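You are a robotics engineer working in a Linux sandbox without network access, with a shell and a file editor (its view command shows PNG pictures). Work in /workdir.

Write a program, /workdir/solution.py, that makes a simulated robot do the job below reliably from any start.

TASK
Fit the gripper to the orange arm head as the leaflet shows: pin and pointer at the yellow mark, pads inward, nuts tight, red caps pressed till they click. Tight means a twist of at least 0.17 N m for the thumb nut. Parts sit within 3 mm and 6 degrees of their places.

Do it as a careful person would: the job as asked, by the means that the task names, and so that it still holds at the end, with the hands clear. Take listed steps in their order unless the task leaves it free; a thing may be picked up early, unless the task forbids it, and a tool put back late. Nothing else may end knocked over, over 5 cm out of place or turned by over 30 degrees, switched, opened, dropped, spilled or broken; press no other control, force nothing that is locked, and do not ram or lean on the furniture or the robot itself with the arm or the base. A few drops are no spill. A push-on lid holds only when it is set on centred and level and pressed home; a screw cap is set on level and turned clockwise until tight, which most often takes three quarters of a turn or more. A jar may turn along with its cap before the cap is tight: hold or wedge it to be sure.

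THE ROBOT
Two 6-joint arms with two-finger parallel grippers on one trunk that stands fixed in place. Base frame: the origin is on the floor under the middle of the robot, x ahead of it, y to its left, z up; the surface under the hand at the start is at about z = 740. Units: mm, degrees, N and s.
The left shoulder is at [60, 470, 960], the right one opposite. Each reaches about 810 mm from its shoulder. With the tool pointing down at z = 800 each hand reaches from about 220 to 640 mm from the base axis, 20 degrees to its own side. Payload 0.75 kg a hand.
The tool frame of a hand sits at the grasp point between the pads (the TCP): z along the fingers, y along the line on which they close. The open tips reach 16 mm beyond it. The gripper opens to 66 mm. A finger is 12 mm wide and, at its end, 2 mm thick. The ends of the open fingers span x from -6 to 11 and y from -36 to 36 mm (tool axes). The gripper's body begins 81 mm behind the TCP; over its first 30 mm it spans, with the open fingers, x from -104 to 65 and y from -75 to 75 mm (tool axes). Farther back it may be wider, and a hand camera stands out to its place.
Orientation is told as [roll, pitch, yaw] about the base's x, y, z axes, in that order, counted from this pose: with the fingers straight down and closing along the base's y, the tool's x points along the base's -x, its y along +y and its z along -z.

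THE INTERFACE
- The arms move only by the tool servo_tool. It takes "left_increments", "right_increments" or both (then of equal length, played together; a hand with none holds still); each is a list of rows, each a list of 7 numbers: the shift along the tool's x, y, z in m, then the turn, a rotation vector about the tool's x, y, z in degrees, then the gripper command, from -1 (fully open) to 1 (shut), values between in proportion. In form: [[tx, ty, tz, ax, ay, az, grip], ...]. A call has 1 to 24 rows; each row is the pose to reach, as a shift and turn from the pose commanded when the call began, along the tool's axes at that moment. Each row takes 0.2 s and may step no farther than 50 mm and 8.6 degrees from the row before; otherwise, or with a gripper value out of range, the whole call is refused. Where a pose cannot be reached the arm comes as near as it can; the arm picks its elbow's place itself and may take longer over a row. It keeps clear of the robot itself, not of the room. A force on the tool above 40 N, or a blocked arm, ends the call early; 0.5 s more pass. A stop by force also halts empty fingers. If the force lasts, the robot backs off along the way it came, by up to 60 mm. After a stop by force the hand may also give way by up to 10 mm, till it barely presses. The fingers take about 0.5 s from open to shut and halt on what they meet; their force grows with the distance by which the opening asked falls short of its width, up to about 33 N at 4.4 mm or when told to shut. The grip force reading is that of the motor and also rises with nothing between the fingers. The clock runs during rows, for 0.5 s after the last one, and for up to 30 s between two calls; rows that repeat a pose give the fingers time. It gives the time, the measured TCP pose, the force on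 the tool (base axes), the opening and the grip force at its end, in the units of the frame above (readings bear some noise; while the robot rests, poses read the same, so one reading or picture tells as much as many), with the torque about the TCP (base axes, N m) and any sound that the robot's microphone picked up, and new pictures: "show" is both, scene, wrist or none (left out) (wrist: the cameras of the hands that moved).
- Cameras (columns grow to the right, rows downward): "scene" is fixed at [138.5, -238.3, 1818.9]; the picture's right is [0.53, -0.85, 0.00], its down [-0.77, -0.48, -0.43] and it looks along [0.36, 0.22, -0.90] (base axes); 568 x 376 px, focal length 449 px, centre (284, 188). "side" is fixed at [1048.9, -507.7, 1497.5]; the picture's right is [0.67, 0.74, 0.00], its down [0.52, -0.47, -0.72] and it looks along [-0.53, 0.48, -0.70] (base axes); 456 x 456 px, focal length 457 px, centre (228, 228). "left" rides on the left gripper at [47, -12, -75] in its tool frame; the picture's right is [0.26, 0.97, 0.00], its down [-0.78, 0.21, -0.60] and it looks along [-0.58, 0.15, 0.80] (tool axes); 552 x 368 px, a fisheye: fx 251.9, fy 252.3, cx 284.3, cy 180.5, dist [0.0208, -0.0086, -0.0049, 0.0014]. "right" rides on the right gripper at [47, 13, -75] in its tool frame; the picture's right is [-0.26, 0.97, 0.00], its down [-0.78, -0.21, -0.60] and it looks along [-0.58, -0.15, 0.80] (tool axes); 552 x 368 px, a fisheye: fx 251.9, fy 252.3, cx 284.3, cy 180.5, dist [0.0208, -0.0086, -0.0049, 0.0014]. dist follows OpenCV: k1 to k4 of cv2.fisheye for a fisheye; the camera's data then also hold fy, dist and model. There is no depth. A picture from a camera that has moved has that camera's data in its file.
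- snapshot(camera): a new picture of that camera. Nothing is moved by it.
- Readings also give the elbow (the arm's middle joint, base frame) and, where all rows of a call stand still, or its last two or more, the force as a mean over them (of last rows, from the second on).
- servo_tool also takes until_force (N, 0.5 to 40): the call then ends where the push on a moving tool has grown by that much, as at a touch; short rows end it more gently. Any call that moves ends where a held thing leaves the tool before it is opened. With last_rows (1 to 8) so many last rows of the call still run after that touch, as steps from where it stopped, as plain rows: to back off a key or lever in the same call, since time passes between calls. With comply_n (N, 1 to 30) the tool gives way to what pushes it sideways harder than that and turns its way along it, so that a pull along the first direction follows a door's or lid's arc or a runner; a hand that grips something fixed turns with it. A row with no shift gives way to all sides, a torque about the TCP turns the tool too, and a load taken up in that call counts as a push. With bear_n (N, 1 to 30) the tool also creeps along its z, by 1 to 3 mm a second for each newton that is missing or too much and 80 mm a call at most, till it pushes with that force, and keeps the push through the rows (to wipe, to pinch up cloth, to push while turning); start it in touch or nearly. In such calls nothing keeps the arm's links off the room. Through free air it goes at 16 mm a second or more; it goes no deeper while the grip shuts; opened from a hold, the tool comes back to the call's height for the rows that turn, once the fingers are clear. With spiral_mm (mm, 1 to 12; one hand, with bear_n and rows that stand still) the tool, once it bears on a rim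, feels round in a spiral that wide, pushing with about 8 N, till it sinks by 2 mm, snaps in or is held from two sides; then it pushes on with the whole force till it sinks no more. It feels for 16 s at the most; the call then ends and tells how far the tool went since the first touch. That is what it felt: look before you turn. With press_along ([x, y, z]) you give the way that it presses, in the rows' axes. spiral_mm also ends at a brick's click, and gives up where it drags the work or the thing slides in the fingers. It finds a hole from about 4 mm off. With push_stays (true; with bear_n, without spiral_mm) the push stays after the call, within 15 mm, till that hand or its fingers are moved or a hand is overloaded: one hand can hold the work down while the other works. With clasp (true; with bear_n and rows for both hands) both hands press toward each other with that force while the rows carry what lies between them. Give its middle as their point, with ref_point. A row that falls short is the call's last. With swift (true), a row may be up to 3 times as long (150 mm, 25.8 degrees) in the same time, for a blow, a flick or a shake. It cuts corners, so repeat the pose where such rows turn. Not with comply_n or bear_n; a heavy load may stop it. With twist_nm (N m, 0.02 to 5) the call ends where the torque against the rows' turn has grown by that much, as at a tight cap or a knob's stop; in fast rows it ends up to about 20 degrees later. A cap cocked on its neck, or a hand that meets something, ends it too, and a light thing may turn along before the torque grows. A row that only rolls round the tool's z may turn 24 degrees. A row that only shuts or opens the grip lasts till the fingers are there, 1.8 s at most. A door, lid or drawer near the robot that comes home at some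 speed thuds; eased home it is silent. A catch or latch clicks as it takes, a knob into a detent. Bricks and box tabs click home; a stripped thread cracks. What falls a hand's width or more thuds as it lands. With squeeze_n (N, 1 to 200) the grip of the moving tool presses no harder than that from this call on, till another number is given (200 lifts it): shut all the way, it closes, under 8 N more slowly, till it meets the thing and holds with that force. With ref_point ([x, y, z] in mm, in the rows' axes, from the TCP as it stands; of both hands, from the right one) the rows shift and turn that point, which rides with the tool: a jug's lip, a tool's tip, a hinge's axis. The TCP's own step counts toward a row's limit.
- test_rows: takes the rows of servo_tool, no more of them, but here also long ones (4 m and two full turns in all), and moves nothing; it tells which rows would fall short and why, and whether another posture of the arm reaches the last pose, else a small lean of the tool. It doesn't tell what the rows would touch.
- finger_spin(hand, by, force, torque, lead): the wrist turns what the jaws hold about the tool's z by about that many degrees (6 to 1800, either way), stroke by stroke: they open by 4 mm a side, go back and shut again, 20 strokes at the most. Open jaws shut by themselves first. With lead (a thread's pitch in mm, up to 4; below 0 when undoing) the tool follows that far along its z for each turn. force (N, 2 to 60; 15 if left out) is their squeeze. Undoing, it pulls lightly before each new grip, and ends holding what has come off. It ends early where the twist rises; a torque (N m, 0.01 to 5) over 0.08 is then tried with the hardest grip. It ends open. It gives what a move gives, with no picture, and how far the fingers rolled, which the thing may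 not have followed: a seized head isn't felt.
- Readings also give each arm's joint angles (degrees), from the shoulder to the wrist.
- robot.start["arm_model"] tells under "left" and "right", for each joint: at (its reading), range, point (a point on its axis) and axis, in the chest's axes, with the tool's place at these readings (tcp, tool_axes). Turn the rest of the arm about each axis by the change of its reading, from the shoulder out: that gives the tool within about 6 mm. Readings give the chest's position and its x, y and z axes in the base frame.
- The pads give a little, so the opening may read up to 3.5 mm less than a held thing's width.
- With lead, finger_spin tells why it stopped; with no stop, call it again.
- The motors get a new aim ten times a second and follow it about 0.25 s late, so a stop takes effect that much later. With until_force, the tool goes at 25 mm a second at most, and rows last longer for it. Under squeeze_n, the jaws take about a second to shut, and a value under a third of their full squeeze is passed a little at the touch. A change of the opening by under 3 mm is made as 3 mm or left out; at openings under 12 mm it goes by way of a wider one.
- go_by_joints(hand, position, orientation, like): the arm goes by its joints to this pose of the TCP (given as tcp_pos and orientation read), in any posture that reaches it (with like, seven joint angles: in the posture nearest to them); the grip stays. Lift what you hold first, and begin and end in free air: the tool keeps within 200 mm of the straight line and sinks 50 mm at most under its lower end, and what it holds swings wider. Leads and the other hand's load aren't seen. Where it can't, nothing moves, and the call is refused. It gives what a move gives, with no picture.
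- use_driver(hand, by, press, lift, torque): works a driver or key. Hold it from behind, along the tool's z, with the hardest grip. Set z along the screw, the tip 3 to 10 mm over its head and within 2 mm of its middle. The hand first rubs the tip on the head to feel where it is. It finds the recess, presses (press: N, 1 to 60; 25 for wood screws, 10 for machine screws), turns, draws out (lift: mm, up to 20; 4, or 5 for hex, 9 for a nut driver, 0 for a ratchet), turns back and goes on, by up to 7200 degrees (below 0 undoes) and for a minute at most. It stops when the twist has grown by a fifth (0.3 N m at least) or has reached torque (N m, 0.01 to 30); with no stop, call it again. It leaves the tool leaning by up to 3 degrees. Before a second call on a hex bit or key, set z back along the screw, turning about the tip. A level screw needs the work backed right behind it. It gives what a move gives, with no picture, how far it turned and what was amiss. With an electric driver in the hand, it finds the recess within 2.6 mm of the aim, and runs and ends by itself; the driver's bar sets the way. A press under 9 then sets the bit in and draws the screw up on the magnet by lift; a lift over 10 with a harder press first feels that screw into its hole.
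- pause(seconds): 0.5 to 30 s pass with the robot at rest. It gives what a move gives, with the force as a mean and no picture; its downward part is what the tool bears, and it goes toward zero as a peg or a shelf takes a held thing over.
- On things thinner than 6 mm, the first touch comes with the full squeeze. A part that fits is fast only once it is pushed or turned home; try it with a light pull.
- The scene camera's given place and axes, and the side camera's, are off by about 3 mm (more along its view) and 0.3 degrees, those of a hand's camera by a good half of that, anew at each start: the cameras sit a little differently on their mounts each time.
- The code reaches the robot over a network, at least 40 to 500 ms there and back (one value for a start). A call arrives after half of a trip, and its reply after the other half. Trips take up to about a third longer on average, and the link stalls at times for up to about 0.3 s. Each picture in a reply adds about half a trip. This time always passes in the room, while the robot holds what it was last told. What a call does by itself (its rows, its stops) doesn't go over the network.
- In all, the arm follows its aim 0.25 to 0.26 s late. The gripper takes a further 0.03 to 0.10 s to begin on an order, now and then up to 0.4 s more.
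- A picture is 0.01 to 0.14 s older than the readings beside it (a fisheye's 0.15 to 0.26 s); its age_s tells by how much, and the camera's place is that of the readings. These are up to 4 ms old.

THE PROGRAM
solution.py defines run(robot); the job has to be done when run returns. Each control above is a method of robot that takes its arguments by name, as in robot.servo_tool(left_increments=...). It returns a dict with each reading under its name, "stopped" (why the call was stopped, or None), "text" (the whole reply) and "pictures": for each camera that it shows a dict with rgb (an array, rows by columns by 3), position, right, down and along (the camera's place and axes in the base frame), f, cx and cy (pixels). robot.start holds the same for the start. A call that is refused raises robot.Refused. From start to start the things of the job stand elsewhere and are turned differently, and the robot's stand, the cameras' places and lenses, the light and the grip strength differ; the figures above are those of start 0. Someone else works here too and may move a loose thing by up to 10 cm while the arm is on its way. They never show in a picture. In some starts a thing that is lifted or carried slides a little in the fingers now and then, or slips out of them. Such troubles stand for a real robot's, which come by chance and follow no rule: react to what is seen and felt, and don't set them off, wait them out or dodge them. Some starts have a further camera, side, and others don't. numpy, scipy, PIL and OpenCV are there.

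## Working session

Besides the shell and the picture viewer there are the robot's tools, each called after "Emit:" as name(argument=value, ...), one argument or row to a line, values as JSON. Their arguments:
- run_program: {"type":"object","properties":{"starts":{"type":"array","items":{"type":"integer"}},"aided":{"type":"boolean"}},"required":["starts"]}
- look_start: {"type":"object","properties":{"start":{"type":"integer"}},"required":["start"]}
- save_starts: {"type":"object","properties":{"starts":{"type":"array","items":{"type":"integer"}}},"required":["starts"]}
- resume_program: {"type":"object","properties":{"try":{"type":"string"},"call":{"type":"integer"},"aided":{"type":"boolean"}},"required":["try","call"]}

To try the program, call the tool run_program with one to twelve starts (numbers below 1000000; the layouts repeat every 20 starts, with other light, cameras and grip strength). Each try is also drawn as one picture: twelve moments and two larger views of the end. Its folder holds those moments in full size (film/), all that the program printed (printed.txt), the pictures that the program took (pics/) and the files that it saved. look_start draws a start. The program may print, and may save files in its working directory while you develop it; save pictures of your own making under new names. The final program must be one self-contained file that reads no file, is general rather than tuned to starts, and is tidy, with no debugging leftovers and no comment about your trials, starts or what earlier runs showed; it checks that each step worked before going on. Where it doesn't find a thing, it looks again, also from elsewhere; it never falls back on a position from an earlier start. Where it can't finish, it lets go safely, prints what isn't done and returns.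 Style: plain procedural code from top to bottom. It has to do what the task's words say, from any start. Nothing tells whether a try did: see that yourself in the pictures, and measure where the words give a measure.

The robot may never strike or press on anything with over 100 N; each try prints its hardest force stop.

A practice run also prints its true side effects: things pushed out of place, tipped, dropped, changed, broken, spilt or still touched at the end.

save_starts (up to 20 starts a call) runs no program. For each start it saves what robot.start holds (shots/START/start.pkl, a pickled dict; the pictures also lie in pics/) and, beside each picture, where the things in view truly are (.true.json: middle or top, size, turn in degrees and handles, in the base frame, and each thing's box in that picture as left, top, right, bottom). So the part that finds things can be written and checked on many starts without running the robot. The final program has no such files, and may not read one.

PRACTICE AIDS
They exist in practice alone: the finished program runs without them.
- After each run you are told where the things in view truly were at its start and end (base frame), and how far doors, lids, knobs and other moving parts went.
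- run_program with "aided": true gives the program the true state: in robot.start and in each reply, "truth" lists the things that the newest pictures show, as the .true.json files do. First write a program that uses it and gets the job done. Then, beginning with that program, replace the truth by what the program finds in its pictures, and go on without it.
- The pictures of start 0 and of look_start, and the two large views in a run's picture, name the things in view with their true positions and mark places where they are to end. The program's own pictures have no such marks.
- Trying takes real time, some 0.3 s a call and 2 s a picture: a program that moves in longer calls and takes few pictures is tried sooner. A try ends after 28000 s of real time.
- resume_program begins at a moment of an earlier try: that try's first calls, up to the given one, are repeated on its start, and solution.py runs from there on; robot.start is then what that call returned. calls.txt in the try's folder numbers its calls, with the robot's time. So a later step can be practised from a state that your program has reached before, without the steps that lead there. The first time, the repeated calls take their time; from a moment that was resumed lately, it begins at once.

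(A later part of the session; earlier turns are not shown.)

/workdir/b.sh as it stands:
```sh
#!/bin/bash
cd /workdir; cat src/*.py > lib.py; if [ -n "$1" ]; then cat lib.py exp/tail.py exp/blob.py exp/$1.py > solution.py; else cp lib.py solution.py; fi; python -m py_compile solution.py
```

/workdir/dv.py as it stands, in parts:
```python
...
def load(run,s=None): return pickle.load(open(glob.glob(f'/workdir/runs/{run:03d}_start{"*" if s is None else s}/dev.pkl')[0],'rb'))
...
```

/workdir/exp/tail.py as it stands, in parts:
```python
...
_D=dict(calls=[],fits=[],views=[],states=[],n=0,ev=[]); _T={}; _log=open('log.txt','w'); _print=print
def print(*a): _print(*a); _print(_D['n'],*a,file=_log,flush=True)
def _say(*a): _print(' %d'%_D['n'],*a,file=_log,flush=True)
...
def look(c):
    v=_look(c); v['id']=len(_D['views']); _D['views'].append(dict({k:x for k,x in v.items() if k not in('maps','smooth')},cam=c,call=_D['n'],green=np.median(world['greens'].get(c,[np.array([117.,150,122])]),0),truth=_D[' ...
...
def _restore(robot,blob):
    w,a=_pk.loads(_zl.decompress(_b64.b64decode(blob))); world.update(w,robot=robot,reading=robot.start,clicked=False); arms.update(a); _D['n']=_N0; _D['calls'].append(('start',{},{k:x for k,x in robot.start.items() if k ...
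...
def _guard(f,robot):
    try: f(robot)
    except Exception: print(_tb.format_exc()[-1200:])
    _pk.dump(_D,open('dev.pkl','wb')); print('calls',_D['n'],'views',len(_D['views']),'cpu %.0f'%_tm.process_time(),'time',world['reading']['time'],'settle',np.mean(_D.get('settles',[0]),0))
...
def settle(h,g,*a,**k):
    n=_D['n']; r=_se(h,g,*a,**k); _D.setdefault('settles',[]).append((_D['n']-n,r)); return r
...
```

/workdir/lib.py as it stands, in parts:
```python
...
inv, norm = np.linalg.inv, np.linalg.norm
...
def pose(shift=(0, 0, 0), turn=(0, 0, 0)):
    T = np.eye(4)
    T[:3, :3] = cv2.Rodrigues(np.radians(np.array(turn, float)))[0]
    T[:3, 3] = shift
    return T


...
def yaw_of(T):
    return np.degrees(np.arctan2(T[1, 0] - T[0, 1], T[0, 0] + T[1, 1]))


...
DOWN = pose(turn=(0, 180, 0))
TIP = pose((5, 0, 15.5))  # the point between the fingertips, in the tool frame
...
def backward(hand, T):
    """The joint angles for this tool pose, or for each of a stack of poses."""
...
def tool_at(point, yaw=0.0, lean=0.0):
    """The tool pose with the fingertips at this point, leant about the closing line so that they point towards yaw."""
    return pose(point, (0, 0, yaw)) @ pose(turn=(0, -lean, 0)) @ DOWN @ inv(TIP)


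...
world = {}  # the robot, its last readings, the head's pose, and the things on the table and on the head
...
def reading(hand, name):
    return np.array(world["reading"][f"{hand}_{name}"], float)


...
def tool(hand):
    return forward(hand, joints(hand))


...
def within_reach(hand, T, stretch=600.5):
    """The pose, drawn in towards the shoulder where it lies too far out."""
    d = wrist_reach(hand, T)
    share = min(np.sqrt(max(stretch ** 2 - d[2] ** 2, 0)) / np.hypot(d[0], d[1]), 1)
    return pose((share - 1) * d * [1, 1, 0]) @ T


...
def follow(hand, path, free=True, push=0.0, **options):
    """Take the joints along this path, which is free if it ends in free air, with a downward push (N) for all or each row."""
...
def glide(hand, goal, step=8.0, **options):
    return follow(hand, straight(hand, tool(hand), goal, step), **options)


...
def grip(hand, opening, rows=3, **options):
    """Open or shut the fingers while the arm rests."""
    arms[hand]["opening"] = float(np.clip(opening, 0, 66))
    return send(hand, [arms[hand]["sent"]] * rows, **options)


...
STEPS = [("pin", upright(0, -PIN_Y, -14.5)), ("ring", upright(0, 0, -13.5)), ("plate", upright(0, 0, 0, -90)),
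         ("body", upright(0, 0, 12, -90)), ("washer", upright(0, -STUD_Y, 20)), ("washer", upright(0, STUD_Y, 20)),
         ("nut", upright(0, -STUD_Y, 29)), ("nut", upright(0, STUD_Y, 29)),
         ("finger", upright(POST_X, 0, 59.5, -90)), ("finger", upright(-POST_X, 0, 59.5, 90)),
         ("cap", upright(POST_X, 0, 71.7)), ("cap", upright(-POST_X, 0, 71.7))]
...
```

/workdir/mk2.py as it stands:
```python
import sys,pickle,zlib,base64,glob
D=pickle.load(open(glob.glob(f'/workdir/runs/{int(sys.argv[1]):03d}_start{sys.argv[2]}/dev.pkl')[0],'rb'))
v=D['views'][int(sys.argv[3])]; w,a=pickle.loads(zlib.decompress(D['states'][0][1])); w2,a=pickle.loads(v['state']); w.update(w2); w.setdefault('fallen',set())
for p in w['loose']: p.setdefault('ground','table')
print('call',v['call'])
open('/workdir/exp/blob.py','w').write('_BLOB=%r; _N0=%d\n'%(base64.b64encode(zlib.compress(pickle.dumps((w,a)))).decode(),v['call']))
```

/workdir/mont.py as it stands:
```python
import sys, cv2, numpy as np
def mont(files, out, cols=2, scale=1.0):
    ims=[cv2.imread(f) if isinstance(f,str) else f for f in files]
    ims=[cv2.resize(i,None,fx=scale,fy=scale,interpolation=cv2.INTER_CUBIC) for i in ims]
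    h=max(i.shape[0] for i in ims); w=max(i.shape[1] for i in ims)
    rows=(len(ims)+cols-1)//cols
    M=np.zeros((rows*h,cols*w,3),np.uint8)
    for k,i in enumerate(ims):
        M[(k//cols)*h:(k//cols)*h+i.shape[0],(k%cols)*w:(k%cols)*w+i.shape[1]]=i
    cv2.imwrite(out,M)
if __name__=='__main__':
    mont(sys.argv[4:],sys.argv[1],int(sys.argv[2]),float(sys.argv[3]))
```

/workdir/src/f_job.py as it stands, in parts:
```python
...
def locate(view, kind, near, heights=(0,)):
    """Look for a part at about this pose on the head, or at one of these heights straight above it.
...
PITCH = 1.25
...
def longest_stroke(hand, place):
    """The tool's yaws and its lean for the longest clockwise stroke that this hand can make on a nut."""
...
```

```bash
cd /workdir && cat src/c_vision.py
```

```text
# ---------------------------------------------------------------- pictures
# A view holds a picture, its camera's lens and pose, a map for each colour, and the robot's fingers in front of it.

def ramp(value, low, high):
    return np.clip((value - low) / (high - low), 0, 1)


def table_colour(rgb):
    """The colour of the green table in this picture, or None where too little of it shows."""
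    pixels = rgb[::2, ::2].reshape(-1, 3).astype(np.float32)
    green = (pixels[:, 1] > 1.07 * pixels[:, 0]) & (pixels[:, 1] > 1.07 * pixels[:, 2]) & (pixels[:, 1] > 50)
    return np.median(pixels[green], 0) if green.mean() > 0.04 else None


def colour_maps(smooth, table):
    """How well each pixel goes with each of the colours, after balancing the picture on the table's green."""
    balanced = smooth * np.float32([117, 150, 122] / table)
    bright = balanced.max(2) / 150
    r, g, b = np.log(balanced + 8).transpose(2, 0, 1)
    green, warm = ramp(g - (r + b) / 2, 0.09, 0.17), (r - b) / 2
    plain = 1 - ramp(abs(warm), 0.1, 0.22)
    table = green * plain * ramp(bright, 0.25, 0.45)
    dark = np.maximum((1 - table) * plain * ramp(bright, 0.95, 0.6), ramp(bright, 0.42, 0.28))
    yellow = ramp(g - b, 0.22, 0.45) * ramp(warm, 0.08, 0.2) * ramp(r - g, 0.65, 0.45)
    red, shade = ramp(r - g, 0.2, 0.55) * ramp(g - b, 0.45, 0.25), ramp(bright, 0.85, 0.6)
    return np.dstack([table, (1 - green) * plain * ramp(bright, 0.4, 0.65), dark, yellow, red,
                      ramp(r - g, 0.35, 0.55) * ramp(g - b, 0.15, 0.35), ramp(-warm, 0.15, 0.3),
                      np.maximum.reduce([table, dark, shade]), np.maximum(yellow, red) * (1 - shade), shade])


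def camera_pose(picture):
    T = pose(picture["position"])
    T[:3, :3] = Rotation.from_matrix(np.transpose([picture[axis] for axis in ("right", "down", "along")])).as_matrix()
    return T


def make_view(picture, camera, table):
    smooth = cv2.GaussianBlur(picture["rgb"].astype(np.float32), (0, 0), 0.6)
    return dict(lens=picture, pose=camera, smooth=smooth, maps=colour_maps(smooth, table), jaws=[], tool=np.eye(4))


def pixels_of(view, points):
    lens, (x, y, z) = view["lens"], carried(inv(view["pose"]), points).T
    if lens.get("model") != "fisheye":
        z = np.maximum(z, 1e-6)
        return np.c_[lens["cx"] - 0.5 + lens["f"] * x / z, lens["cy"] - 0.5 + lens["f"] * y / z]
    off_axis = np.maximum(np.hypot(x, y), 1e-9)
    angle = np.minimum(np.arctan2(off_axis, z), 1.5)
    scale = angle * np.polyval([*lens["dist"][::-1], 1], angle ** 2) / off_axis
    return np.c_[lens["cx"] + lens["f"] * scale * x, lens["cy"] + lens["fy"] * scale * y]


def sample(image, pixels):
    """The image's values at a grid of pixel positions."""
    pixels = np.clip(pixels, -9, 9999).astype(np.float32)
    return cv2.remap(image, pixels[..., 0], pixels[..., 1], cv2.INTER_LINEAR)


def shown(view, points, others=(), depth=0.0):
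    """Which points lie in the picture and are not hidden by the fingers or the other solids (up to depth behind them)."""
    eye, lens, pixels = view["pose"][:3, 3], view["lens"], pixels_of(view, points)
    seen = ((pixels > 3) & (pixels < np.array(view["smooth"].shape[1::-1]) - 4)).all(1)
    if view["jaws"]:
        seen &= np.hypot(pixels[:, 0] - lens["cx"], pixels[:, 1] - lens["cy"]) < 1.05 * lens["f"]
    rays, to_tool = points[seen] - eye, inv(view["tool"])
    rays *= 1 + (depth - 0.5) / norm(rays, axis=1)[:, None]
    ends = np.r_[[eye], eye + rays]
    seen[seen] = ((cast(within(others, ends.min(0), ends.max(0)), eye, rays)[0] > 1)
                  & (cast(view["jaws"], carried(to_tool, eye), rays @ to_tool[:3, :3].T)[0] > 1))
    return seen


def best_of(options):
    return max(options, key=lambda option: option[0])


def score_colours(maps, known, colour, body):
    """How well an image of colour indices goes with the colour maps, for each shift. Only known cells count."""
    misfit, weight, total = 0, 0, 0
    for index in np.unique(colour[colour >= 0]):
        mask = (colour == index).astype(np.float32)
        agree = cv2.matchTemplate(maps[..., index] * known, mask / mask.sum(), cv2.TM_CCORR)
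        share, say = 1 if known.all() else cv2.matchTemplate(known, mask / mask.sum(), cv2.TM_CCORR), mask.sum() ** 0.4
        misfit = misfit + say * share * np.log(0.04 + 0.96 * np.clip(agree / (share + 1e-3), 0, 1))
        weight, total = weight + say * share, total + say
    inside = 1 if known.all() else cv2.matchTemplate(known, np.float32(body / body.sum()), cv2.TM_CCORR)
    return np.exp(misfit / (weight + 1e-3 * total)) * np.clip(0.85 + 0.15 * inside, 0, 1) * ramp(inside, 0.05, 0.45)


def match_colours(view, model, T, reach, others=(), ground="table", turns=(0,)):
    """Slide the model's image by up to reach mm over the picture, at each of these turns about the vertical.

    With a ground, the model rests on a level surface of that colour. Gives the best score (0 to 1) and the pose there.
    """
    middle, radius = extent(model)
    eye, target = view["pose"][:3, 3], carried(T, middle)
    line = (target - eye) / norm(target - eye)
    across = np.cross(line, view["pose"][:3, 1])
    across = np.array([across, np.cross(line, across)]) / norm(across)
    cell = min(radius / 13, 3.0)
    inner, slide = int(radius * 1.15 / cell) + 4, int(np.ceil(reach / cell))
    steps = np.arange(-inner - slide, inner + slide + 1) * cell
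    grid = target + steps[:, None, None] * across[1] + steps[None, :, None] * across[0]
    points, size, core = grid.reshape(-1, 3), len(steps), slice(slide, len(steps) - slide)
    others = [s for s in others if not ground or s["z"][1] > GROUNDS[ground] + 3]
    known = shown(view, points, others, 3 * radius if ground else 0).reshape(size, size).astype(np.float32)
    maps, options = sample(view["maps"], pixels_of(view, points).reshape(size, size, 2)), []
    for turn in turns:
        turned = pose(target, (0, 0, turn)) @ pose(-target) @ T
        depth, colour = cast(model, carried(inv(turned), eye), (grid[core, core].reshape(-1, 3) - eye) @ turned[:3, :3])
        body, colour = np.isfinite(depth).reshape(2 * inner + 1, -1).astype(np.uint8), colour.reshape(2 * inner + 1, -1)
        if ground:
            colour[(cv2.dilate(body, np.ones((7, 7))) > 0) & (body == 0)] = COLOURS.index(ground)
        scores = score_colours(maps, known, colour, body)
        row, column = np.unravel_index(scores.argmax(), scores.shape)
        ray = grid[inner + row, inner + column] - eye
        ray *= (target[2] - eye[2]) / min(ray[2], -1e-3) if ground else norm(target - eye) / norm(ray)
        options.append((float(scores[row, column]), pose(eye + ray - target) @ turned))
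    return best_of(options)


def nearest_edges(view, pixels, normals, width):
    """For each pixel: how far along its normal the likeliest edge lies, and how clear that edge is (0 to 1)."""
    steps = np.arange(-int(5 * width + 3), int(5 * width + 3) + 1) * 0.5
    profile = sample(view["smooth"], pixels[:, None] + normals[:, None] * steps[:, None])
    slope = norm(profile[:, 2:] - profile[:, :-2], axis=2)
    before, here, after, steps = slope[:, :-2], slope[:, 1:-1], slope[:, 2:], steps[2:-2]
    clear = here ** 2 / (here ** 2 + 64) * (here > before) * (here >= after)
    best = np.arange(len(pixels)), (clear * np.exp(-0.5 * (steps / width) ** 2)).argmax(1)
    fine = 0.25 * (before - after)[best] / np.minimum((before - 2 * here + after)[best], -1e-6)
    return steps[best[1]] + np.clip(fine, -0.5, 0.5), clear[best]


def fit_edges(view, model, T, spread, widths=(3, 2, 1.5, 1), others=(), pivot=None):
    """Move the model till its edges lie on the picture's. Spread tells how unsure its pose is, in the pivot's frame.

    Gives the share of its edges that were found, the pose, and what the picture tells about it (an information matrix).
    """
    pivot = T if pivot is None else pivot
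    local, eye, x = inv(pivot) @ T, view["pose"][:3, 3], np.zeros(6)
    prior = np.diag(1 / np.array(spread, float) ** 2)
    for width in widths:
        now = pivot @ pose(x[:3], x[3:]) @ local
        own_eye = carried(inv(now), eye)
        points, directions = edge_points(model, own_eye, 3 * norm(own_eye) / view["lens"]["f"])
        rays = points - own_eye
        seen = (cast(model, own_eye, rays)[0] > 1 - 0.5 / norm(rays, axis=1)) & shown(view, carried(now, points), others)
        if seen.sum() < 8:
            return 0.0, T, np.zeros((6, 6))
        points, directions = points[seen], directions[seen]
        pixels = pixels_of(view, carried(now, points))
        normals = (pixels_of(view, carried(now, points + 0.1 * directions)) - pixels)[:, ::-1] * [-1, 1]
        normals /= norm(normals, axis=1)[:, None] + 1e-9
        miss, clear = nearest_edges(view, pixels, normals, width)
        moved = [pixels_of(view, carried(pivot @ pose(y[:3], y[3:]) @ local, points)) for y in x + 0.01 * np.eye(6)]
        slope, step = ((np.array(moved) - pixels) * normals).sum(2).T / 0.01, np.zeros(6)
        for _ in range(8):
            weight = clear / (1 + ((miss - slope @ step) / (0.6 * width)) ** 2) ** 2
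            information = slope.T @ (weight[:, None] * slope)
            step = np.linalg.solve(information + prior, slope.T @ (weight * miss) - prior @ x)
        x += step
    found = (ramp(clear, 0.1, 0.5) * ramp(abs(miss - slope @ step), 1.4, 0.7)).mean()
    return float(found), pivot @ pose(x[:3], x[3:]) @ local, information


# ---------------------------------------------------------------- finding things on the table

MAP_CELL = 2.0
MAP_X, MAP_Y = np.meshgrid(np.arange(170, 900, MAP_CELL), np.arange(-640, 640, MAP_CELL), indexing="ij")
MAIN_COLOUR = dict(pin="dark", ring="yellow", plate="blue", body="grey", washer="grey", nut="yellow", finger="grey", cap="red")
LOOK_ALIKE = dict(plate=(0, 180), body=(0, 180), finger=(0, 45, -45, 90, -90, 180))  # turns that are easily mixed up


def map_points(mask, z):
    return np.c_[MAP_X[mask], MAP_Y[mask], np.full(mask.sum(), z)]


def from_above(view, z, others=()):
    """The colour maps on a level plane, and where that plane is in sight."""
    points = map_points(np.ones(MAP_X.shape, bool), z)
    seen = shown(view, points, others) & (distances(others, points - [0, 0, 20]) > 6)
    return sample(view["maps"], pixels_of(view, points).reshape(*MAP_X.shape, 2)), seen.reshape(MAP_X.shape)


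def patches(mask):
    """The connected patches of a map, largest first, each as a mask."""
    _, labels, stats, _ = cv2.connectedComponentsWithStats(mask.astype(np.uint8))
    return [labels == i + 1 for i in np.argsort(-stats[1:, cv2.CC_STAT_AREA]) if stats[i + 1, cv2.CC_STAT_AREA] >= 12]


def disc(size):
    return cv2.getStructuringElement(cv2.MORPH_ELLIPSE, (int(size / MAP_CELL) | 1,) * 2)


def opened(mask, size):
    return cv2.morphologyEx(mask.astype(np.uint8), cv2.MORPH_OPEN, disc(size)) > 0


def grown(mask, size):
    return cv2.dilate(mask.astype(np.uint8), disc(2 * size)) > 0


def find_head(view):
    """The score and the pose of the arm head in a view from afar."""
    maps, seen = from_above(view, FLANGE_Z - 20)
    best = (0.0, None)
    for patch in patches(opened((maps[..., COLOURS.index("orange")] > 0.5) & seen, 8))[:2]:
        for yaw in range(0, 360, 20):
            guess = upright(MAP_X[patch].mean(), MAP_Y[patch].mean(), FLANGE_Z, yaw) @ pose((-50, 0, 0))
            best = max(best, match_colours(view, HEAD, guess, 70, ground=None), key=lambda match: match[0])
    if best[1] is None:
        return best
    eye, line = view["pose"][:3, 3], best[1][:3, 3] - view["pose"][:3, 3]
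    level = upright(*(eye + line * (FLANGE_Z - eye[2]) / line[2]), yaw_of(best[1]))
    score, T = max((match_colours(view, HEAD, level @ pose(turn=(0, 0, turn)), 9, ground=None)
                    for turn in range(-12, 13, 4)), key=lambda match: match[0])
    return score, fit_edges(view, HEAD, upright(*T[:2, 3], FLANGE_Z, yaw_of(T)), (5, 5, 0.1, 0.01, 0.01, 4), (2, 1.5, 1))[1]


def distance_to(mask):
    return MAP_CELL * cv2.distanceTransform((~mask).astype(np.uint8), cv2.DIST_L2, 5)


def map_table(views, head):
    """A map of the distance to the table's edge, and the walls: the leaflet's stand and what lies beyond the table.

    Walls are wide patches that no view shows green. They rise in steps, each given as its top and the distance to it.
    """
    bare, seen, table = np.zeros((3, *MAP_X.shape), bool)
    for view in views:
        maps, in_sight = from_above(view, TABLE_Z, head)
        bare, seen = bare | opened(in_sight & (maps[..., 0] > 0.6), 14), seen | in_sight
    cv2.fillConvexPoly(table.view(np.uint8), cv2.convexHull(cv2.findNonZero(opened(bare, 40).view(np.uint8))), 1)
    behind = np.maximum.accumulate(opened(seen & ~bare & (MAP_X > 340), 136), 0)
    widened = cv2.dilate(behind.astype(np.uint8), np.ones((1, 41))) > 0
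    return distance_to(~table), [(TABLE_Z + top, distance_to(behind & np.pad(widened, ((cells, 0), (0, 0)))[:len(behind)]))
                                 for cells, top in ((0, 80), (15, 160), (35, 280))]


def on_map(grid, points):
    cells = ((points[:, :2] - [MAP_X[0, 0], MAP_Y[0, 0]]) / MAP_CELL + 0.5).astype(int)
    return grid[tuple(np.clip(cells, 0, np.array(grid.shape) - 1).T)]


def share_shown(view, kind, T, others):
    return shown(view, carried(T, OUTLINES[kind]) + [0, 0, 2], others).mean()


def measure_part(view, kind, T, others, ground="table"):
    """Fit a part that rests on this ground at about this pose. Gives a score and its pose."""
    model, free, fits = model_of(kind, T), spins_freely(kind, T), []
    slid = match_colours(view, model, T, 10, others, ground, (0,) if free else (-14, -7, 0, 7, 14))[1]
    for start in [slid] if norm((slid - T)[:3, 3]) < 3 else [slid, T]:
        spread = (4, 4, 0.6, 0.01, 0.01, 0.01 if free else 8)
        found, fit, _ = fit_edges(view, model, start, spread, (4, 3, 2, 1.5, 1), others, pose(middle_of(kind, start)))
        fits.append((np.sqrt(found * match_colours(view, model, fit, 1, others, ground)[0]), fit))
    return best_of(fits)


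def may_be(kind, patch, maps):
    """Whether a patch on the map shows enough of this part's colour."""
    return maps[patch, COLOURS.index(MAIN_COLOUR[kind])].sum() * MAP_CELL ** 2 > 0.08 * SIZES[kind] ** 2


def explain_patch(view, patch, maps, kinds, others):
    """The upright part that explains most of a patch, as (score, kind, pose, the cells that it covers), or None."""
    cells, eye, options = map_points(patch, TABLE_Z + 6), view["pose"][:3, 3], []
    (x, y), radius = cv2.minEnclosingCircle(np.float32(cells[:, :2]))
    for kind in [kind for kind in kinds if may_be(kind, patch, maps) and radius > 0.3 * SIZES[kind]]:
        reach = min(max(radius - SIZES[kind], 0), 80) + 0.6 * SIZES[kind] + 4
        score, T = match_colours(view, MODELS[kind], upright(x, y, TABLE_Z), reach, others,
                                 turns=(0,) if kind in ROUND else range(0, 360, 20))
        if score > 0.5:
            score, T = best_of(measure_part(view, kind, spun(kind, T, turn), others) for turn in LOOK_ALIKE.get(kind, (0,)))
            covered = patch.copy()
            covered[patch] = np.isfinite(cast(placed(MODELS[kind], T), eye, cells - eye)[0])
            if score > 0.62 and covered.sum() * MAP_CELL ** 2 > 0.3 * SIZES[kind] ** 2:
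                options.append((score, kind, T, covered))
    return max(options, key=lambda option: option[0] * option[3].sum() ** 0.12, default=None)


def sighting(view, kind, T, score, others, ground="table"):
    """A loose part as this view shows it. It is the surer the nearer it is and the more of it shows."""
    sure = score * (0.5 + 0.5 * share_shown(view, kind, T, others)) * (1 - norm(T[:3, 3] - view["pose"][:3, 3]) / 2500)
    return dict(kind=kind, pose=T, ground=ground, sure=sure, fresh=True)


def find_parts(view, kinds, others, area):
    """The parts of these kinds that stand upright on this area of the table in a hand camera's view."""
    maps, seen = from_above(view, TABLE_Z + 6, others)
    parts, waiting = [], patches(opened((maps[..., 0] < 0.5) & seen & area, 5))
    while waiting:
        patch = waiting.pop()
        best = explain_patch(view, patch, maps, kinds, others)
        if best:
            score, kind, T, covered = best
            parts.append(sighting(view, kind, T, score, others))
            waiting += patches(opened(patch & ~grown(covered, 7), 7))
    return parts


def tell_rest(views, kind, place, others, ground):
    """How a part that has fallen rests at about this place, judged from all these views. Gives a score and its pose."""
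    rests = [resting(kind, rest, (*place[:2], GROUNDS[ground])) for rest in [np.eye(4)] + FALLEN.get(kind, [])]
    options = [(0.0, spun(kind, T, turn)) for T in rests for turn in ((0,) if spins_freely(kind, T) else range(0, 360, 30))]
    for view in views:
        fits = [(score, *measure_part(view, kind, T, others, ground)) for score, T in options]
        options = sorted(((before + score, T) for before, score, T in fits), key=lambda option: -option[0])[:14]
    return options[0][0] / len(views), options[0][1]


def find_fallen(view, kind, solids, area):
    """Parts of this kind that rest in any way, on this area of the table or on the head, beside the known solids."""
    eye, parts = view["pose"][:3, 3], []
    for ground, level in GROUNDS.items():
        bare = area.copy() if ground == "table" else np.hypot(MAP_X - solids[1]["centre"][0], MAP_Y - solids[1]["centre"][1]) < 200
        rays = map_points(bare, level) - eye
        depth, colour = cast(solids, eye, rays)
        bare[bare] = depth > 1 if ground == "table" else (colour == COLOURS.index(ground)) & (abs(depth - 1) * -rays[:, 2] < 3)
        maps, seen = from_above(view, level)
        for patch in patches(opened(~grown(~bare, 3) & seen & (maps[..., COLOURS.index(ground)] < 0.5), 5)):
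            cells = map_points(patch, level)
            if may_be(kind, patch, maps) and np.ptp(cells, axis=0).max() < 3.5 * SIZES[kind]:
                place = cells.mean(0) + (eye - cells.mean(0)) * min(0.5 * SIZES[kind], 14) / (eye[2] - level)
                score, T = tell_rest([view], kind, place, solids, ground)
                if score > 0.6:
                    parts.append(sighting(view, kind, T, score, solids, ground))
    return parts
```

```bash
cd /workdir && ls runs/022_start81 runs/022_start81/film | head -50; cat runs/022_start81/printed.txt | head; grep -n "turn\|longest" runs/022_start81/log.txt | head -60; cat exp/t11.py | head -70
```

```text
runs/022_start81:
calls.txt
dev.pkl
film
film.png
log.txt
pics
printed.txt
solution.py

runs/022_start81/film:
00_0s.png
01_34s.png
02_84s.png
03_161s.png
04_224s.png
05_356s.png
06_501s.png
07_766s.png
08_898s.png
09_1051s.png
10_1299s.png
11_1509s.png
Trying again: the nut is not tight
calls 680 views 96 cpu 171 time 1509.2 settle [0.58 0.9 ]
114: 258 turn 40 Mz0.09 w23.1 TRUE 490 -40 888 y176 t0
122: 268 turn 40 Mz0.08 w22.8 TRUE 490 -40 888 y-176 t0
127: 273 longest_stroke left 64 lean 31
128: 273 longest_stroke right 136 lean 31
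131: 282 turn 136 Mz0.07 w22.8 TRUE 490 -40 888 y52 t0
132: 288 turn 136 Mz0.05 w22.8 TRUE 490 -40 887 y-88 t0
133: 292 turn 136 Mz0.06 w23.1 TRUE 490 -40 887 y137 t0
134: 296 turn 136 Mz0.08 w22.8 TRUE 490 -40 886 y0 t0
135: 300 turn 136 Mz0.10 w23.1 TRUE 490 -40 886 y-135 t0
136: 304 turn 136 Mz0.06 w22.8 TRUE 490 -40 885 y88 t0
137: 308 turn 136 Mz0.07 w23.1 TRUE 490 -40 885 y-48 t0
138: 312 turn 136 Mz0.10 w22.8 TRUE 490 -40 885 y176 t0
139: 316 turn 136 Mz0.06 w23.1 TRUE 490 -40 884 y41 t0
140: 320 turn 136 Mz0.07 w22.8 TRUE 490 -40 884 y-94 t0
141: 324 turn 136 Mz0.08 w23.1 TRUE 490 -40 883 y128 t0
142: 328 turn 136 Mz0.11 w22.8 TRUE 490 -40 883 y-6 t0
143: 332 turn 136 Mz0.10 w23.1 TRUE 490 -40 882 y-144 t0
144: 336 turn 136 Mz0.13 w22.8 TRUE 490 -40 882 y83 t0
145: 340 turn 136 Mz0.08 w23.1 TRUE 490 -40 881 y-53 t0
146: 344 turn 136 Mz0.19 w22.8 TRUE 490 -40 881 y-157 t0
147: 348 turn 136 Mz0.13 w22.8 TRUE 490 -40 881 y-159 t0
148: 352 turn 136 Mz0.14 w22.8 TRUE 490 -40 881 y-160 t0
149: 356 turn 136 Mz0.21 w23.1 TRUE 490 -40 881 y-161 t0
150: 360 turn 136 Mz0.13 w23.1 TRUE 490 -40 881 y-162 t0
151: 364 turn 136 Mz0.15 w23.1 TRUE 490 -40 881 y-162 t0
152: 368 turn 136 Mz0.19 w23.1 TRUE 490 -40 881 y-163 t0
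153: 372 turn 136 Mz0.24 w23.1 TRUE 490 -40 881 y-164 t0
154: 376 turn 136 Mz0.19 w23.1 TRUE 490 -40 881 y-164 t0
158: 380 longest_stroke left 64 lean 31
159: 380 longest_stroke right 136 lean 31
162: 387 turn 136 Mz0.23 w23.1 TRUE 490 -40 881 y-165 t0
163: 391 turn 136 Mz0.22 w23.1 TRUE 490 -40 881 y-165 t0
164: 395 turn 136 Mz0.26 w23.1 TRUE 490 -40 881 y-166 t0
165: 399 turn 136 Mz0.23 w23.1 TRUE 490 -40 881 y-166 t0
166: 403 turn 136 Mz0.28 w23.4 TRUE 490 -40 881 y-167 t0
167: 407 turn 136 Mz0.28 w23.4 TRUE 490 -40 881 y-167 t0
168: 411 turn 136 Mz0.29 w23.1 TRUE 490 -40 881 y-168 t0
169: 415 turn 136 Mz0.29 w23.4 TRUE 490 -40 881 y-168 t0
187: 461 turn 40 Mz0.07 w22.8 TRUE 490 80 888 y6 t0
192: 466 longest_stroke left 176 lean 8
193: 466 longest_stroke right 16 lean 38
196: 473 turn 176 Mz0.08 w22.8 TRUE 490 80 888 y-172 t0
197: 477 turn 176 Mz0.07 w22.8 TRUE 490 80 887 y11 t0
198: 481 turn 176 Mz0.08 w23.1 TRUE 490 80 886 y-166 t0
199: 485 turn 176 Mz0.08 w23.1 TRUE 490 80 886 y19 t0
200: 489 turn 176 Mz0.07 w23.1 TRUE 490 80 885 y-155 t0
201: 493 turn 176 Mz0.04 w22.8 TRUE 490 80 885 y33 t0
202: 497 turn 176 Mz0.08 w22.8 TRUE 490 80 884 y-144 t0
203: 501 turn 176 Mz0.07 w22.8 TRUE 490 80 883 y38 t0
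204: 505 turn 176 Mz0.08 w22.8 TRUE 490 80 883 y-139 t0
205: 509 turn 176 Mz0.07 w23.1 TRUE 490 80 882 y45 t0
206: 513 turn 176 Mz0.05 w23.1 TRUE 490 80 882 y-131 t0
207: 517 turn 176 Mz0.12 w23.1 TRUE 490 80 881 y56 t0
208: 521 turn 176 Mz0.20 w23.1 TRUE 490 80 881 y25 t0
209: 525 turn 176 Mz0.18 w23.1 TRUE 490 80 881 y24 t0
210: 529 turn 176 Mz0.24 w23.1 TRUE 490 80 881 y23 t0
211: 533 turn 176 Mz0.24 w23.4 TRUE 490 80 881 y23 t0
212: 537 turn 176 Mz0.28 w23.1 TRUE 490 80 881 y22 t0

# ---- tolerance experiment
def _xy(hand,place): return (inv(place)@tool(hand)@arms[hand]['load']['pose'])[:3,3]
_lower=_lw
def _peck(hand,place,off,nut=False):
    load=arms[hand]['load']; depth=DEPTH[load['kind']]; aim=pose((*off,0))@place; out=[]
    for h in (5.5,4,3,2):
        now=height_above(hand,place)
        _lower(hand,aim,depth+h if h>5 else min(depth+h,max(now-0.4,depth+1)),True); out.append((tool(hand)@load['pose']-aim)[:2,3])
    z0=height_above(hand,place)
    z=_lower(hand,aim,depth-5); e=(tool(hand)@load['pose']-place)[:2,3]
    z2=z
    if z>depth-3 and not nut: z2=_lower(hand,aim,depth-5,False,2)
    e2=(tool(hand)@load['pose']-place)[:2,3]
    txt='PECK %s off %s trims %s z0 %.1f z %.1f %.1f xy %s %s'%(load['kind'],np.round(off,1),np.round(norm(out,axis=1),2),z0-depth,z-depth,z2-depth,e.round(1),e2.round(1))
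    if nut:
        here=tool(hand)@load['pose']; axis=upright(*here[:2,3],place[2,3],yaw_of(place))
        T=tool(hand); A=pose(axis[:3,3]); poses=[A@pose((0,0,-a*PITCH/360-1),(0,0,-a))@inv(A)@T for a in range(8,41,8)]
        follow(hand,[backward(hand,within_reach(hand,T,603)) for T in poses],False,3)
        z3=height_above(hand,place); e3=(tool(hand)@load['pose']-place)[:2,3]; t1=_tr('nut',place)
        glide(hand,raised(tool(hand),5),2,free=False); z4=height_above(hand,place); t2=_tr('nut',place)
        txt+=' turned z %.1f xy %s pulled z %.1f | %s | %s'%(z3-depth,e3.round(1),z4-depth,t1,t2)
        if z4<z3+2.5: glide(hand,raised(tool(hand),-1),2,free=False)
        T=tool(hand); poses=[A@pose((0,0,0),(0,0,a))@inv(A)@T for a in range(8,57,8)]
        follow(hand,[backward(hand,within_reach(hand,T,603)) for T in poses],False)
        glide(hand,raised(tool(hand),6),2,free=False); txt+=' undone z %.1f'%(height_above(hand,place)-depth)
    _say(txt); return z2<depth-3
def _get(kind,seat):
    world["detours"]=0
    while True:
        part, move = choose(kind, seat)
        hand, place = move["hand"], move["end"] @ inv(move["grasp"]["tool"])
        take(part, move)
        if move["spot"] is None: return hand,inv(world['head'])@place
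        set_down(hand, place); world["detours"] += 1
def _test(kind,seat):
    hand,seat=_get(kind,seat); place=align(hand,seat)
    d=(tool(hand)@arms[hand]['mount']-place)[:2,3]; u=-d/norm(d); v=np.array([-u[1],u[0]]); _say('DIR',u.round(2),'lean',arms[hand]['load']['lean'],hand)
    offs=[(0,0),(1,0),(-1,0),(0,1),(0,-1),(1.8,0),(-1.8,0),(0,1.8),(0,-1.8)] if kind!='nut' else [(3,0),(0,2.2),(-1.5,0),(0,-1),(0,0)]
    for a,b in offs:
        _peck(hand,place,a*u+b*v,kind=='nut')
        if kind=='nut' and height_above(hand,place)<DEPTH[kind]+2: _say('STUCK'); break
        _lower(hand,tool(hand)@arms[hand]['load']['pose'],DEPTH[kind]+6-height_above(hand,place))
        if kind=='nut': place=align(hand,seat) if False else place; settle(hand,raised(place,14)@inv(arms[hand]['load']['pose']),arms[hand]['load']['pose'],1.3,3)
    p2=sight_seat(hand,seat); _say('SEAT again',(p2-place)[:3,3].round(1))
    if kind!='nut':
        for a,b in offs:
            if _peck(hand,p2,a*u+b*v): break
            _lower(hand,tool(hand)@arms[hand]['load']['pose'],DEPTH[kind]+6-height_above(hand,place))
    if kind=='pin':
        here=tool(hand)@arms[hand]['load']['pose']; aim=upright(*here[:2,3],place[2,3],yaw_of(here))
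        _lower(hand,aim,-2); q=joints(hand); 
        for f in (0,4,8,12,16,20,12,4,0):
            follow(hand,[q],False,f); grip(hand,0,3)
            _say('PUSH',f,'F',reading(hand,'ft_force'),'M',reading(hand,'torque'),'dq',(joints(hand)-q).round(2),'z %.1f'%height_above(hand,place))
            _D.setdefault('push',[]).append((hand,f,backward(hand,arms[hand]['sent']),read_joints(hand),reading(hand,'ft_force'),reading(hand,'torque'),joints(hand)))
    let_go(hand)
def _exp(robot):
    begin(robot); survey()
    for i in (0,4,7):
        kind,seat=STEPS[i]
        try: persist(_test,kind,seat,tries=2)
        except Trouble as t: print('FAILED',kind,t)
def run(robot): _guard(_exp,robot)
```

```bash
cd /workdir && export OMP_NUM_THREADS=1 && cat > x1.py <<'E'
from dv import *
D=load(22,81)
for i in (339,343,347):
    c=D['calls'][i]; print(c[0],{k:(len(v) if isinstance(v,list) else v) for k,v in c[1].items()}); print(c[2]['text']); print([t for t in c[2]['truth'] if 'nut' in t['name']])
E
python x1.py | cut -c1-400; cat k1.py
```

```text
servo_tool {'right_increments': 17}
time: 715.8
left_tcp_pos: [100.9, 221.3, 1041.3]
left_orientation: [-0.1, 0.7, -79.9]
left_ft_force: [0.9, -0.4, 0.0]
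left_torque: [0.03, 0.0, 0.01]
left_grip_width: 29.4
left_grip_force: 0.1
left_joint angles: [80.6, -19.6, 0.0, 113.7, 0.1, 86.7, 0.6]
left_elbow: [53.0, 514.1, 1263.1]
right_tcp_pos: [485.8, -39.2, 896.3]
right_orientation: [2.7, -28.5, -21.3]
right_ft_force: [-7.7, -10.8, 0.8]
right_torque: [0.12, 0.01, 0.08]
right_grip_width: 23.1
right_grip_force: 33.2
right_joint angles: [53.8, 49.8, 0.0, 47.1, -27.8, 74.1, 80.0]
right_elbow: [217.9, -253.9, 1108.0]
right joints allow a turn about the tool's z of: [90.0, -250.0]
chest position: [0.0, 0.1, 960.0]
chest axes: [[1.0, 0.0, 0.0001], [0.0, 1.0, 0.0001], [-0.0001, -0.0001, 1.0]]
[{'name': 'thumb nut', 'centre': [442.0, -161.0, 752.0], 'size': [24.0, 24.0, 24.0], 'yaw': -10.0, 'tilt': 0, 'foot_top_z': [740.0, 764.0]}, {'name': 'thumb nut', 'centre': [490.0, -40.0, 881.0], 'size': [24.0, 24.0, 24.0], 'yaw': -53.0, 'tilt': 0, 'foot_top_z': [869.0, 893.0]}]
servo_tool {'right_increments': 17}
time: 727.0
left_tcp_pos: [100.9, 221.3, 1041.3]
left_orientation: [-0.1, 0.7, -79.9]
left_ft_force: [-0.3, 0.0, 0.3]
left_torque: [0.02, -0.01, 0.0]
left_grip_width: 29.4
left_grip_force: 0.1
left_joint angles: [80.6, -19.6, 0.0, 113.7, 0.1, 86.7, 0.6]
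left_elbow: [53.0, 514.1, 1263.1]
right_tcp_pos: [488.5, -40.4, 896.4]
right_orientation: [2.9, -29.2, -21.3]
right_ft_force: [-4.0, -8.7, -0.2]
right_torque: [-0.02, 0.1, 0.19]
right_grip_width: 22.8
right_grip_force: 33.0
right_joint angles: [53.7, 49.7, 0.0, 47.6, -28.5, 73.5, 80.2]
right_elbow: [218.1, -254.1, 1108.9]
right joints allow a turn about the tool's z of: [90.0, -250.0]
chest position: [0.1, 0.2, 960.0]
chest axes: [[1.0, 0.0, 0.0], [0.0, 1.0, 0.0], [0.0, 0.0, 1.0]]
[{'name': 'thumb nut', 'centre': [442.0, -161.0, 752.0], 'size': [24.0, 24.0, 24.0], 'yaw': -10.0, 'tilt': 0, 'foot_top_z': [740.0, 764.0]}, {'name': 'thumb nut', 'centre': [490.0, -40.0, 881.0], 'size': [24.0, 24.0, 24.0], 'yaw': -157.0, 'tilt': 0, 'foot_top_z': [869.0, 893.0]}]
servo_tool {'right_increments': 17}
time: 738.1
left_tcp_pos: [100.9, 221.3, 1041.3]
left_orientation: [-0.1, 0.7, -79.9]
left_ft_force: [0.0, 0.1, 0.2]
left_torque: [-0.02, 0.02, 0.0]
left_grip_width: 29.4
left_grip_force: 0.1
left_joint angles: [80.6, -19.6, 0.0, 113.7, 0.1, 86.7, 0.6]
left_elbow: [53.0, 514.1, 1263.1]
right_tcp_pos: [489.3, -40.4, 895.8]
right_orientation: [2.7, -29.1, -20.9]
right_ft_force: [-5.0, -8.6, 0.2]
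right_torque: [0.07, -0.05, 0.13]
right_grip_width: 22.8
right_grip_force: 32.9
right_joint angles: [53.6, 49.9, 0.0, 47.2, -28.3, 73.6, 79.7]
right_elbow: [219.1, -254.0, 1108.0]
right joints allow a turn about the tool's z of: [90.0, -250.0]
chest position: [0.1, 0.2, 960.0]
chest axes: [[1.0, 0.0, 0.0], [0.0, 1.0, 0.0], [0.0, 0.0, 1.0]]
[{'name': 'thumb nut', 'centre': [442.0, -161.0, 752.0], 'size': [24.0, 24.0, 24.0], 'yaw': -10.0, 'tilt': 0, 'foot_top_z': [740.0, 764.0]}, {'name': 'thumb nut', 'centre': [490.0, -40.0, 881.0], 'size': [24.0, 24.0, 24.0], 'yaw': -159.0, 'tilt': 0, 'foot_top_z': [869.0, 893.0]}]
from dv import *
D=load(int(sys.argv[1]),sys.argv[2]); state(D); hand=sys.argv[3]; a,b=int(sys.argv[4]),int(sys.argv[5])
n0=D['n']-len(D['calls'])
for i,(c,k,r) in enumerate(D['calls']):
    n=n0+i+1
    if a<=n<=b:
        if 'left_tcp_pos' not in r: print(n,c); continue
        world['reading']=r; T=tool(hand)@TIP; rows=k.get(hand+'_increments',[])
        print(n,c[:5],len(rows),'t%.1f'%r['time'],T[:3,3].round(1),'q',joints(hand).round(1),'F',reading(hand,'ft_force').round(0),'M',reading(hand,'torque').round(2),'w',r[hand+'_grip_width'],{x:y for x,y in k.items() if 'incre' not in x and x!='press_along'} if c=='servo_tool' else '',(r['stopped'] or '')[:40], 'SHORT' if 'out of reach' in r['text'] else '')
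print(np.round(D.get('settles',[]),1).tolist())
```

```bash
cd /workdir && export OMP_NUM_THREADS=1 && python mk2.py 22 81 57 && cat > exp/t13.py <<'E'

def _nut(place):
    c=[c for c in _D['calls'] if c[2].get('truth')][-1]
    t=min([t for t in c[2]['truth'] if t['name']=='thumb nut'],key=lambda t:norm(np.array(t['centre'])[:2]-place[:2,3])); return t['yaw']
def _rep(tag,hand,place,r=None):
    T=tool(hand); M=reading(hand,'torque'); F=reading(hand,'ft_force'); off=(T[:3,3]-place[:3,3])/1000
    _say(tag,'nut %d'%_nut(place),'yaw %.1f'%yaw_of(T@DOWN),'Mz %.2f Max %.2f M6 %.2f'%(M[2],M[2]+np.cross(off,F)[2],-M@T[:3,2]),'F',F.round(0),'w%.1f g%.0f'%(reading(hand,'grip_width'),reading(hand,'grip_force')),'tip',((T@TIP)-place)[:3,3].round(1),(r or {}).get('stopped') or '')
def _swing(hand,place,angle,step=8,push=0.,lead=1,**k):
    T,axis=tool(hand),pose(place[:3,3])
    poses=[axis@pose((0,0,-a*PITCH/360*lead),(0,0,-a))@inv(axis)@T for a in np.linspace(0,angle,int(round(abs(angle)/step))+1)[1:]]
    return follow(hand,[backward(hand,within_reach(hand,T,603)) for T in poses],False,push,**k)
def _exp(robot):
    _restore(robot,_BLOB); seat=STEPS[6][1]; hand='right'
    yaws,lean=longest_stroke(hand,world['head']@seat)
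    score,nut,head=locate(look(hand),'nut',seat,(7,3.5,0)); place=head@seat; left=7
    here=[yaws[len(yaws)//2]]
    def goto(yaw,h,dx=0):
        grip(hand,34,2)
        way=np.linspace(here[0],yaw,int(abs(yaw-here[0])/8)+2)
        poses=[pose(place[:3,3]+[0,0,h],(0,0,y))@tool_at((dx,0,0),0,lean) for y in way]
        follow(hand,[backward(hand,T) for T in poses]); settle(hand,poses[-1],within=1.5,tries=2); grip(hand,0,3); here[0]=yaw
    def sw(a,*b,**k):
        r=_swing(hand,place,a,*b,**k); here[0]-=a; return r
    glide(hand,tool_at(place[:3,3]+[0,0,12+left],here[0],lean),5)
    for i in range(14):
        goto(yaws[0],12+left); sw(136); _rep('free',hand,place); left-=136*PITCH/360
    for i in range(3):
        goto(yaws[0],12.3); n0=_nut(place); _rep('start',hand,place)
        T,axis=tool(hand),pose(place[:3,3])
        for a in range(4,137,4):
            P=[axis@pose(turn=(0,0,-b))@inv(axis)@T for b in (a-2,a)]
            follow(hand,[backward(hand,P) for P in P],False); _rep('step%d'%i,hand,place)
        here[0]-=136
    def trial(tag,h=12,dx=0,step=8,push=0.,strokes=2,**k):
        goto(yaws[-1]+30,14); sw(-72,lead=0); _rep('  loosened',hand,place)
        for i in range(strokes):
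            goto(yaws[0],h,dx); r=sw(136 if i==0 else 64,step,push,0,**k); _rep(tag,hand,place,r)
            if r['stopped']: here[0]=yaw_of(tool(hand)@DOWN)
    for h in (12,15,18,10): trial('h%d'%h,h)
    trial('dx-3',14,-3); trial('dx3',14,3); trial('dx6',14,6)
    trial('slow',14,0,3); trial('push',14,0,8,4.)
    for t in (.15,.2,.25,.3): trial('twist%.2f'%t,14,twist_nm=t)
    grip(hand,34,2)
def run(robot): _guard(_exp,robot)
E
./b.sh t13
```

```text
call 276
```

Emit:
resume_program(
  try="022_start81",
  call=276,
  aided=true,
)

```text
start 81: the program ran to its end; ended at 1179 s after 348 calls; force stops 0; side effects: none; picture: runs/024_start81/film.png
truly, at the start (base frame, mm): centring ring middle [350.0, 70.0, 752.0], turned -65.0 degrees; index pin middle [349.0, 145.0, 752.0], turned 88.0 degrees; adaptor plate middle [464.0, 229.0, 746.0], turned 165.0 degrees; gripper body middle [656.0, 268.0, 774.0], turned 23.0 degrees; thick washer middle [341.0, -36.0, 744.0], turned -48.0 degrees; gripper finger middle [597.0, -291.0, 767.0], turned 18.0 degrees; thick washer middle [594.0, -227.0, 744.0], turned -67.0 degrees; gripper finger middle [317.0, -126.0, 767.0], turned -129.0 degrees; thumb nut middle [442.0, -161.0, 752.0], turned -10.0 degrees; lock cap middle [676.0, -173.0, 748.0], turned -147.0 degrees; thumb nut middle [533.0, -182.0, 752.0], turned -175.0 degrees; lock cap middle [426.0, -227.0, 748.0], turned -124.0 degrees
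truly, at the end (base frame, mm): centring ring middle [490.0, 20.0, 839.0], turned -3.0 degrees; index pin middle [490.0, -15.0, 838.0], turned 29.0 degrees; adaptor plate middle [490.0, 19.0, 846.0], turned -90.0 degrees; gripper body middle [490.0, 13.0, 886.0], turned -90.0 degrees; thick washer middle [490.0, 80.0, 865.0], turned -33.0 degrees; gripper finger middle [597.0, -291.0, 767.0], turned 18.0 degrees; thick washer middle [490.0, -40.0, 864.0], turned -63.0 degrees; gripper finger middle [317.0, -126.0, 767.0], turned -129.0 degrees; thumb nut middle [442.0, -161.0, 752.0], turned -10.0 degrees; lock cap middle [676.0, -173.0, 748.0], turned -147.0 degrees; thumb nut middle [490.0, -40.0, 881.0], turned -168.0 degrees; lock cap middle [426.0, -227.0, 748.0], turned -124.0 degrees; leaflet middle [824.0, -233.0, 873.0], turned -95.0 degrees
calls 624 views 1 cpu 5 time 1179.3 settle [0.38 0.88]
```

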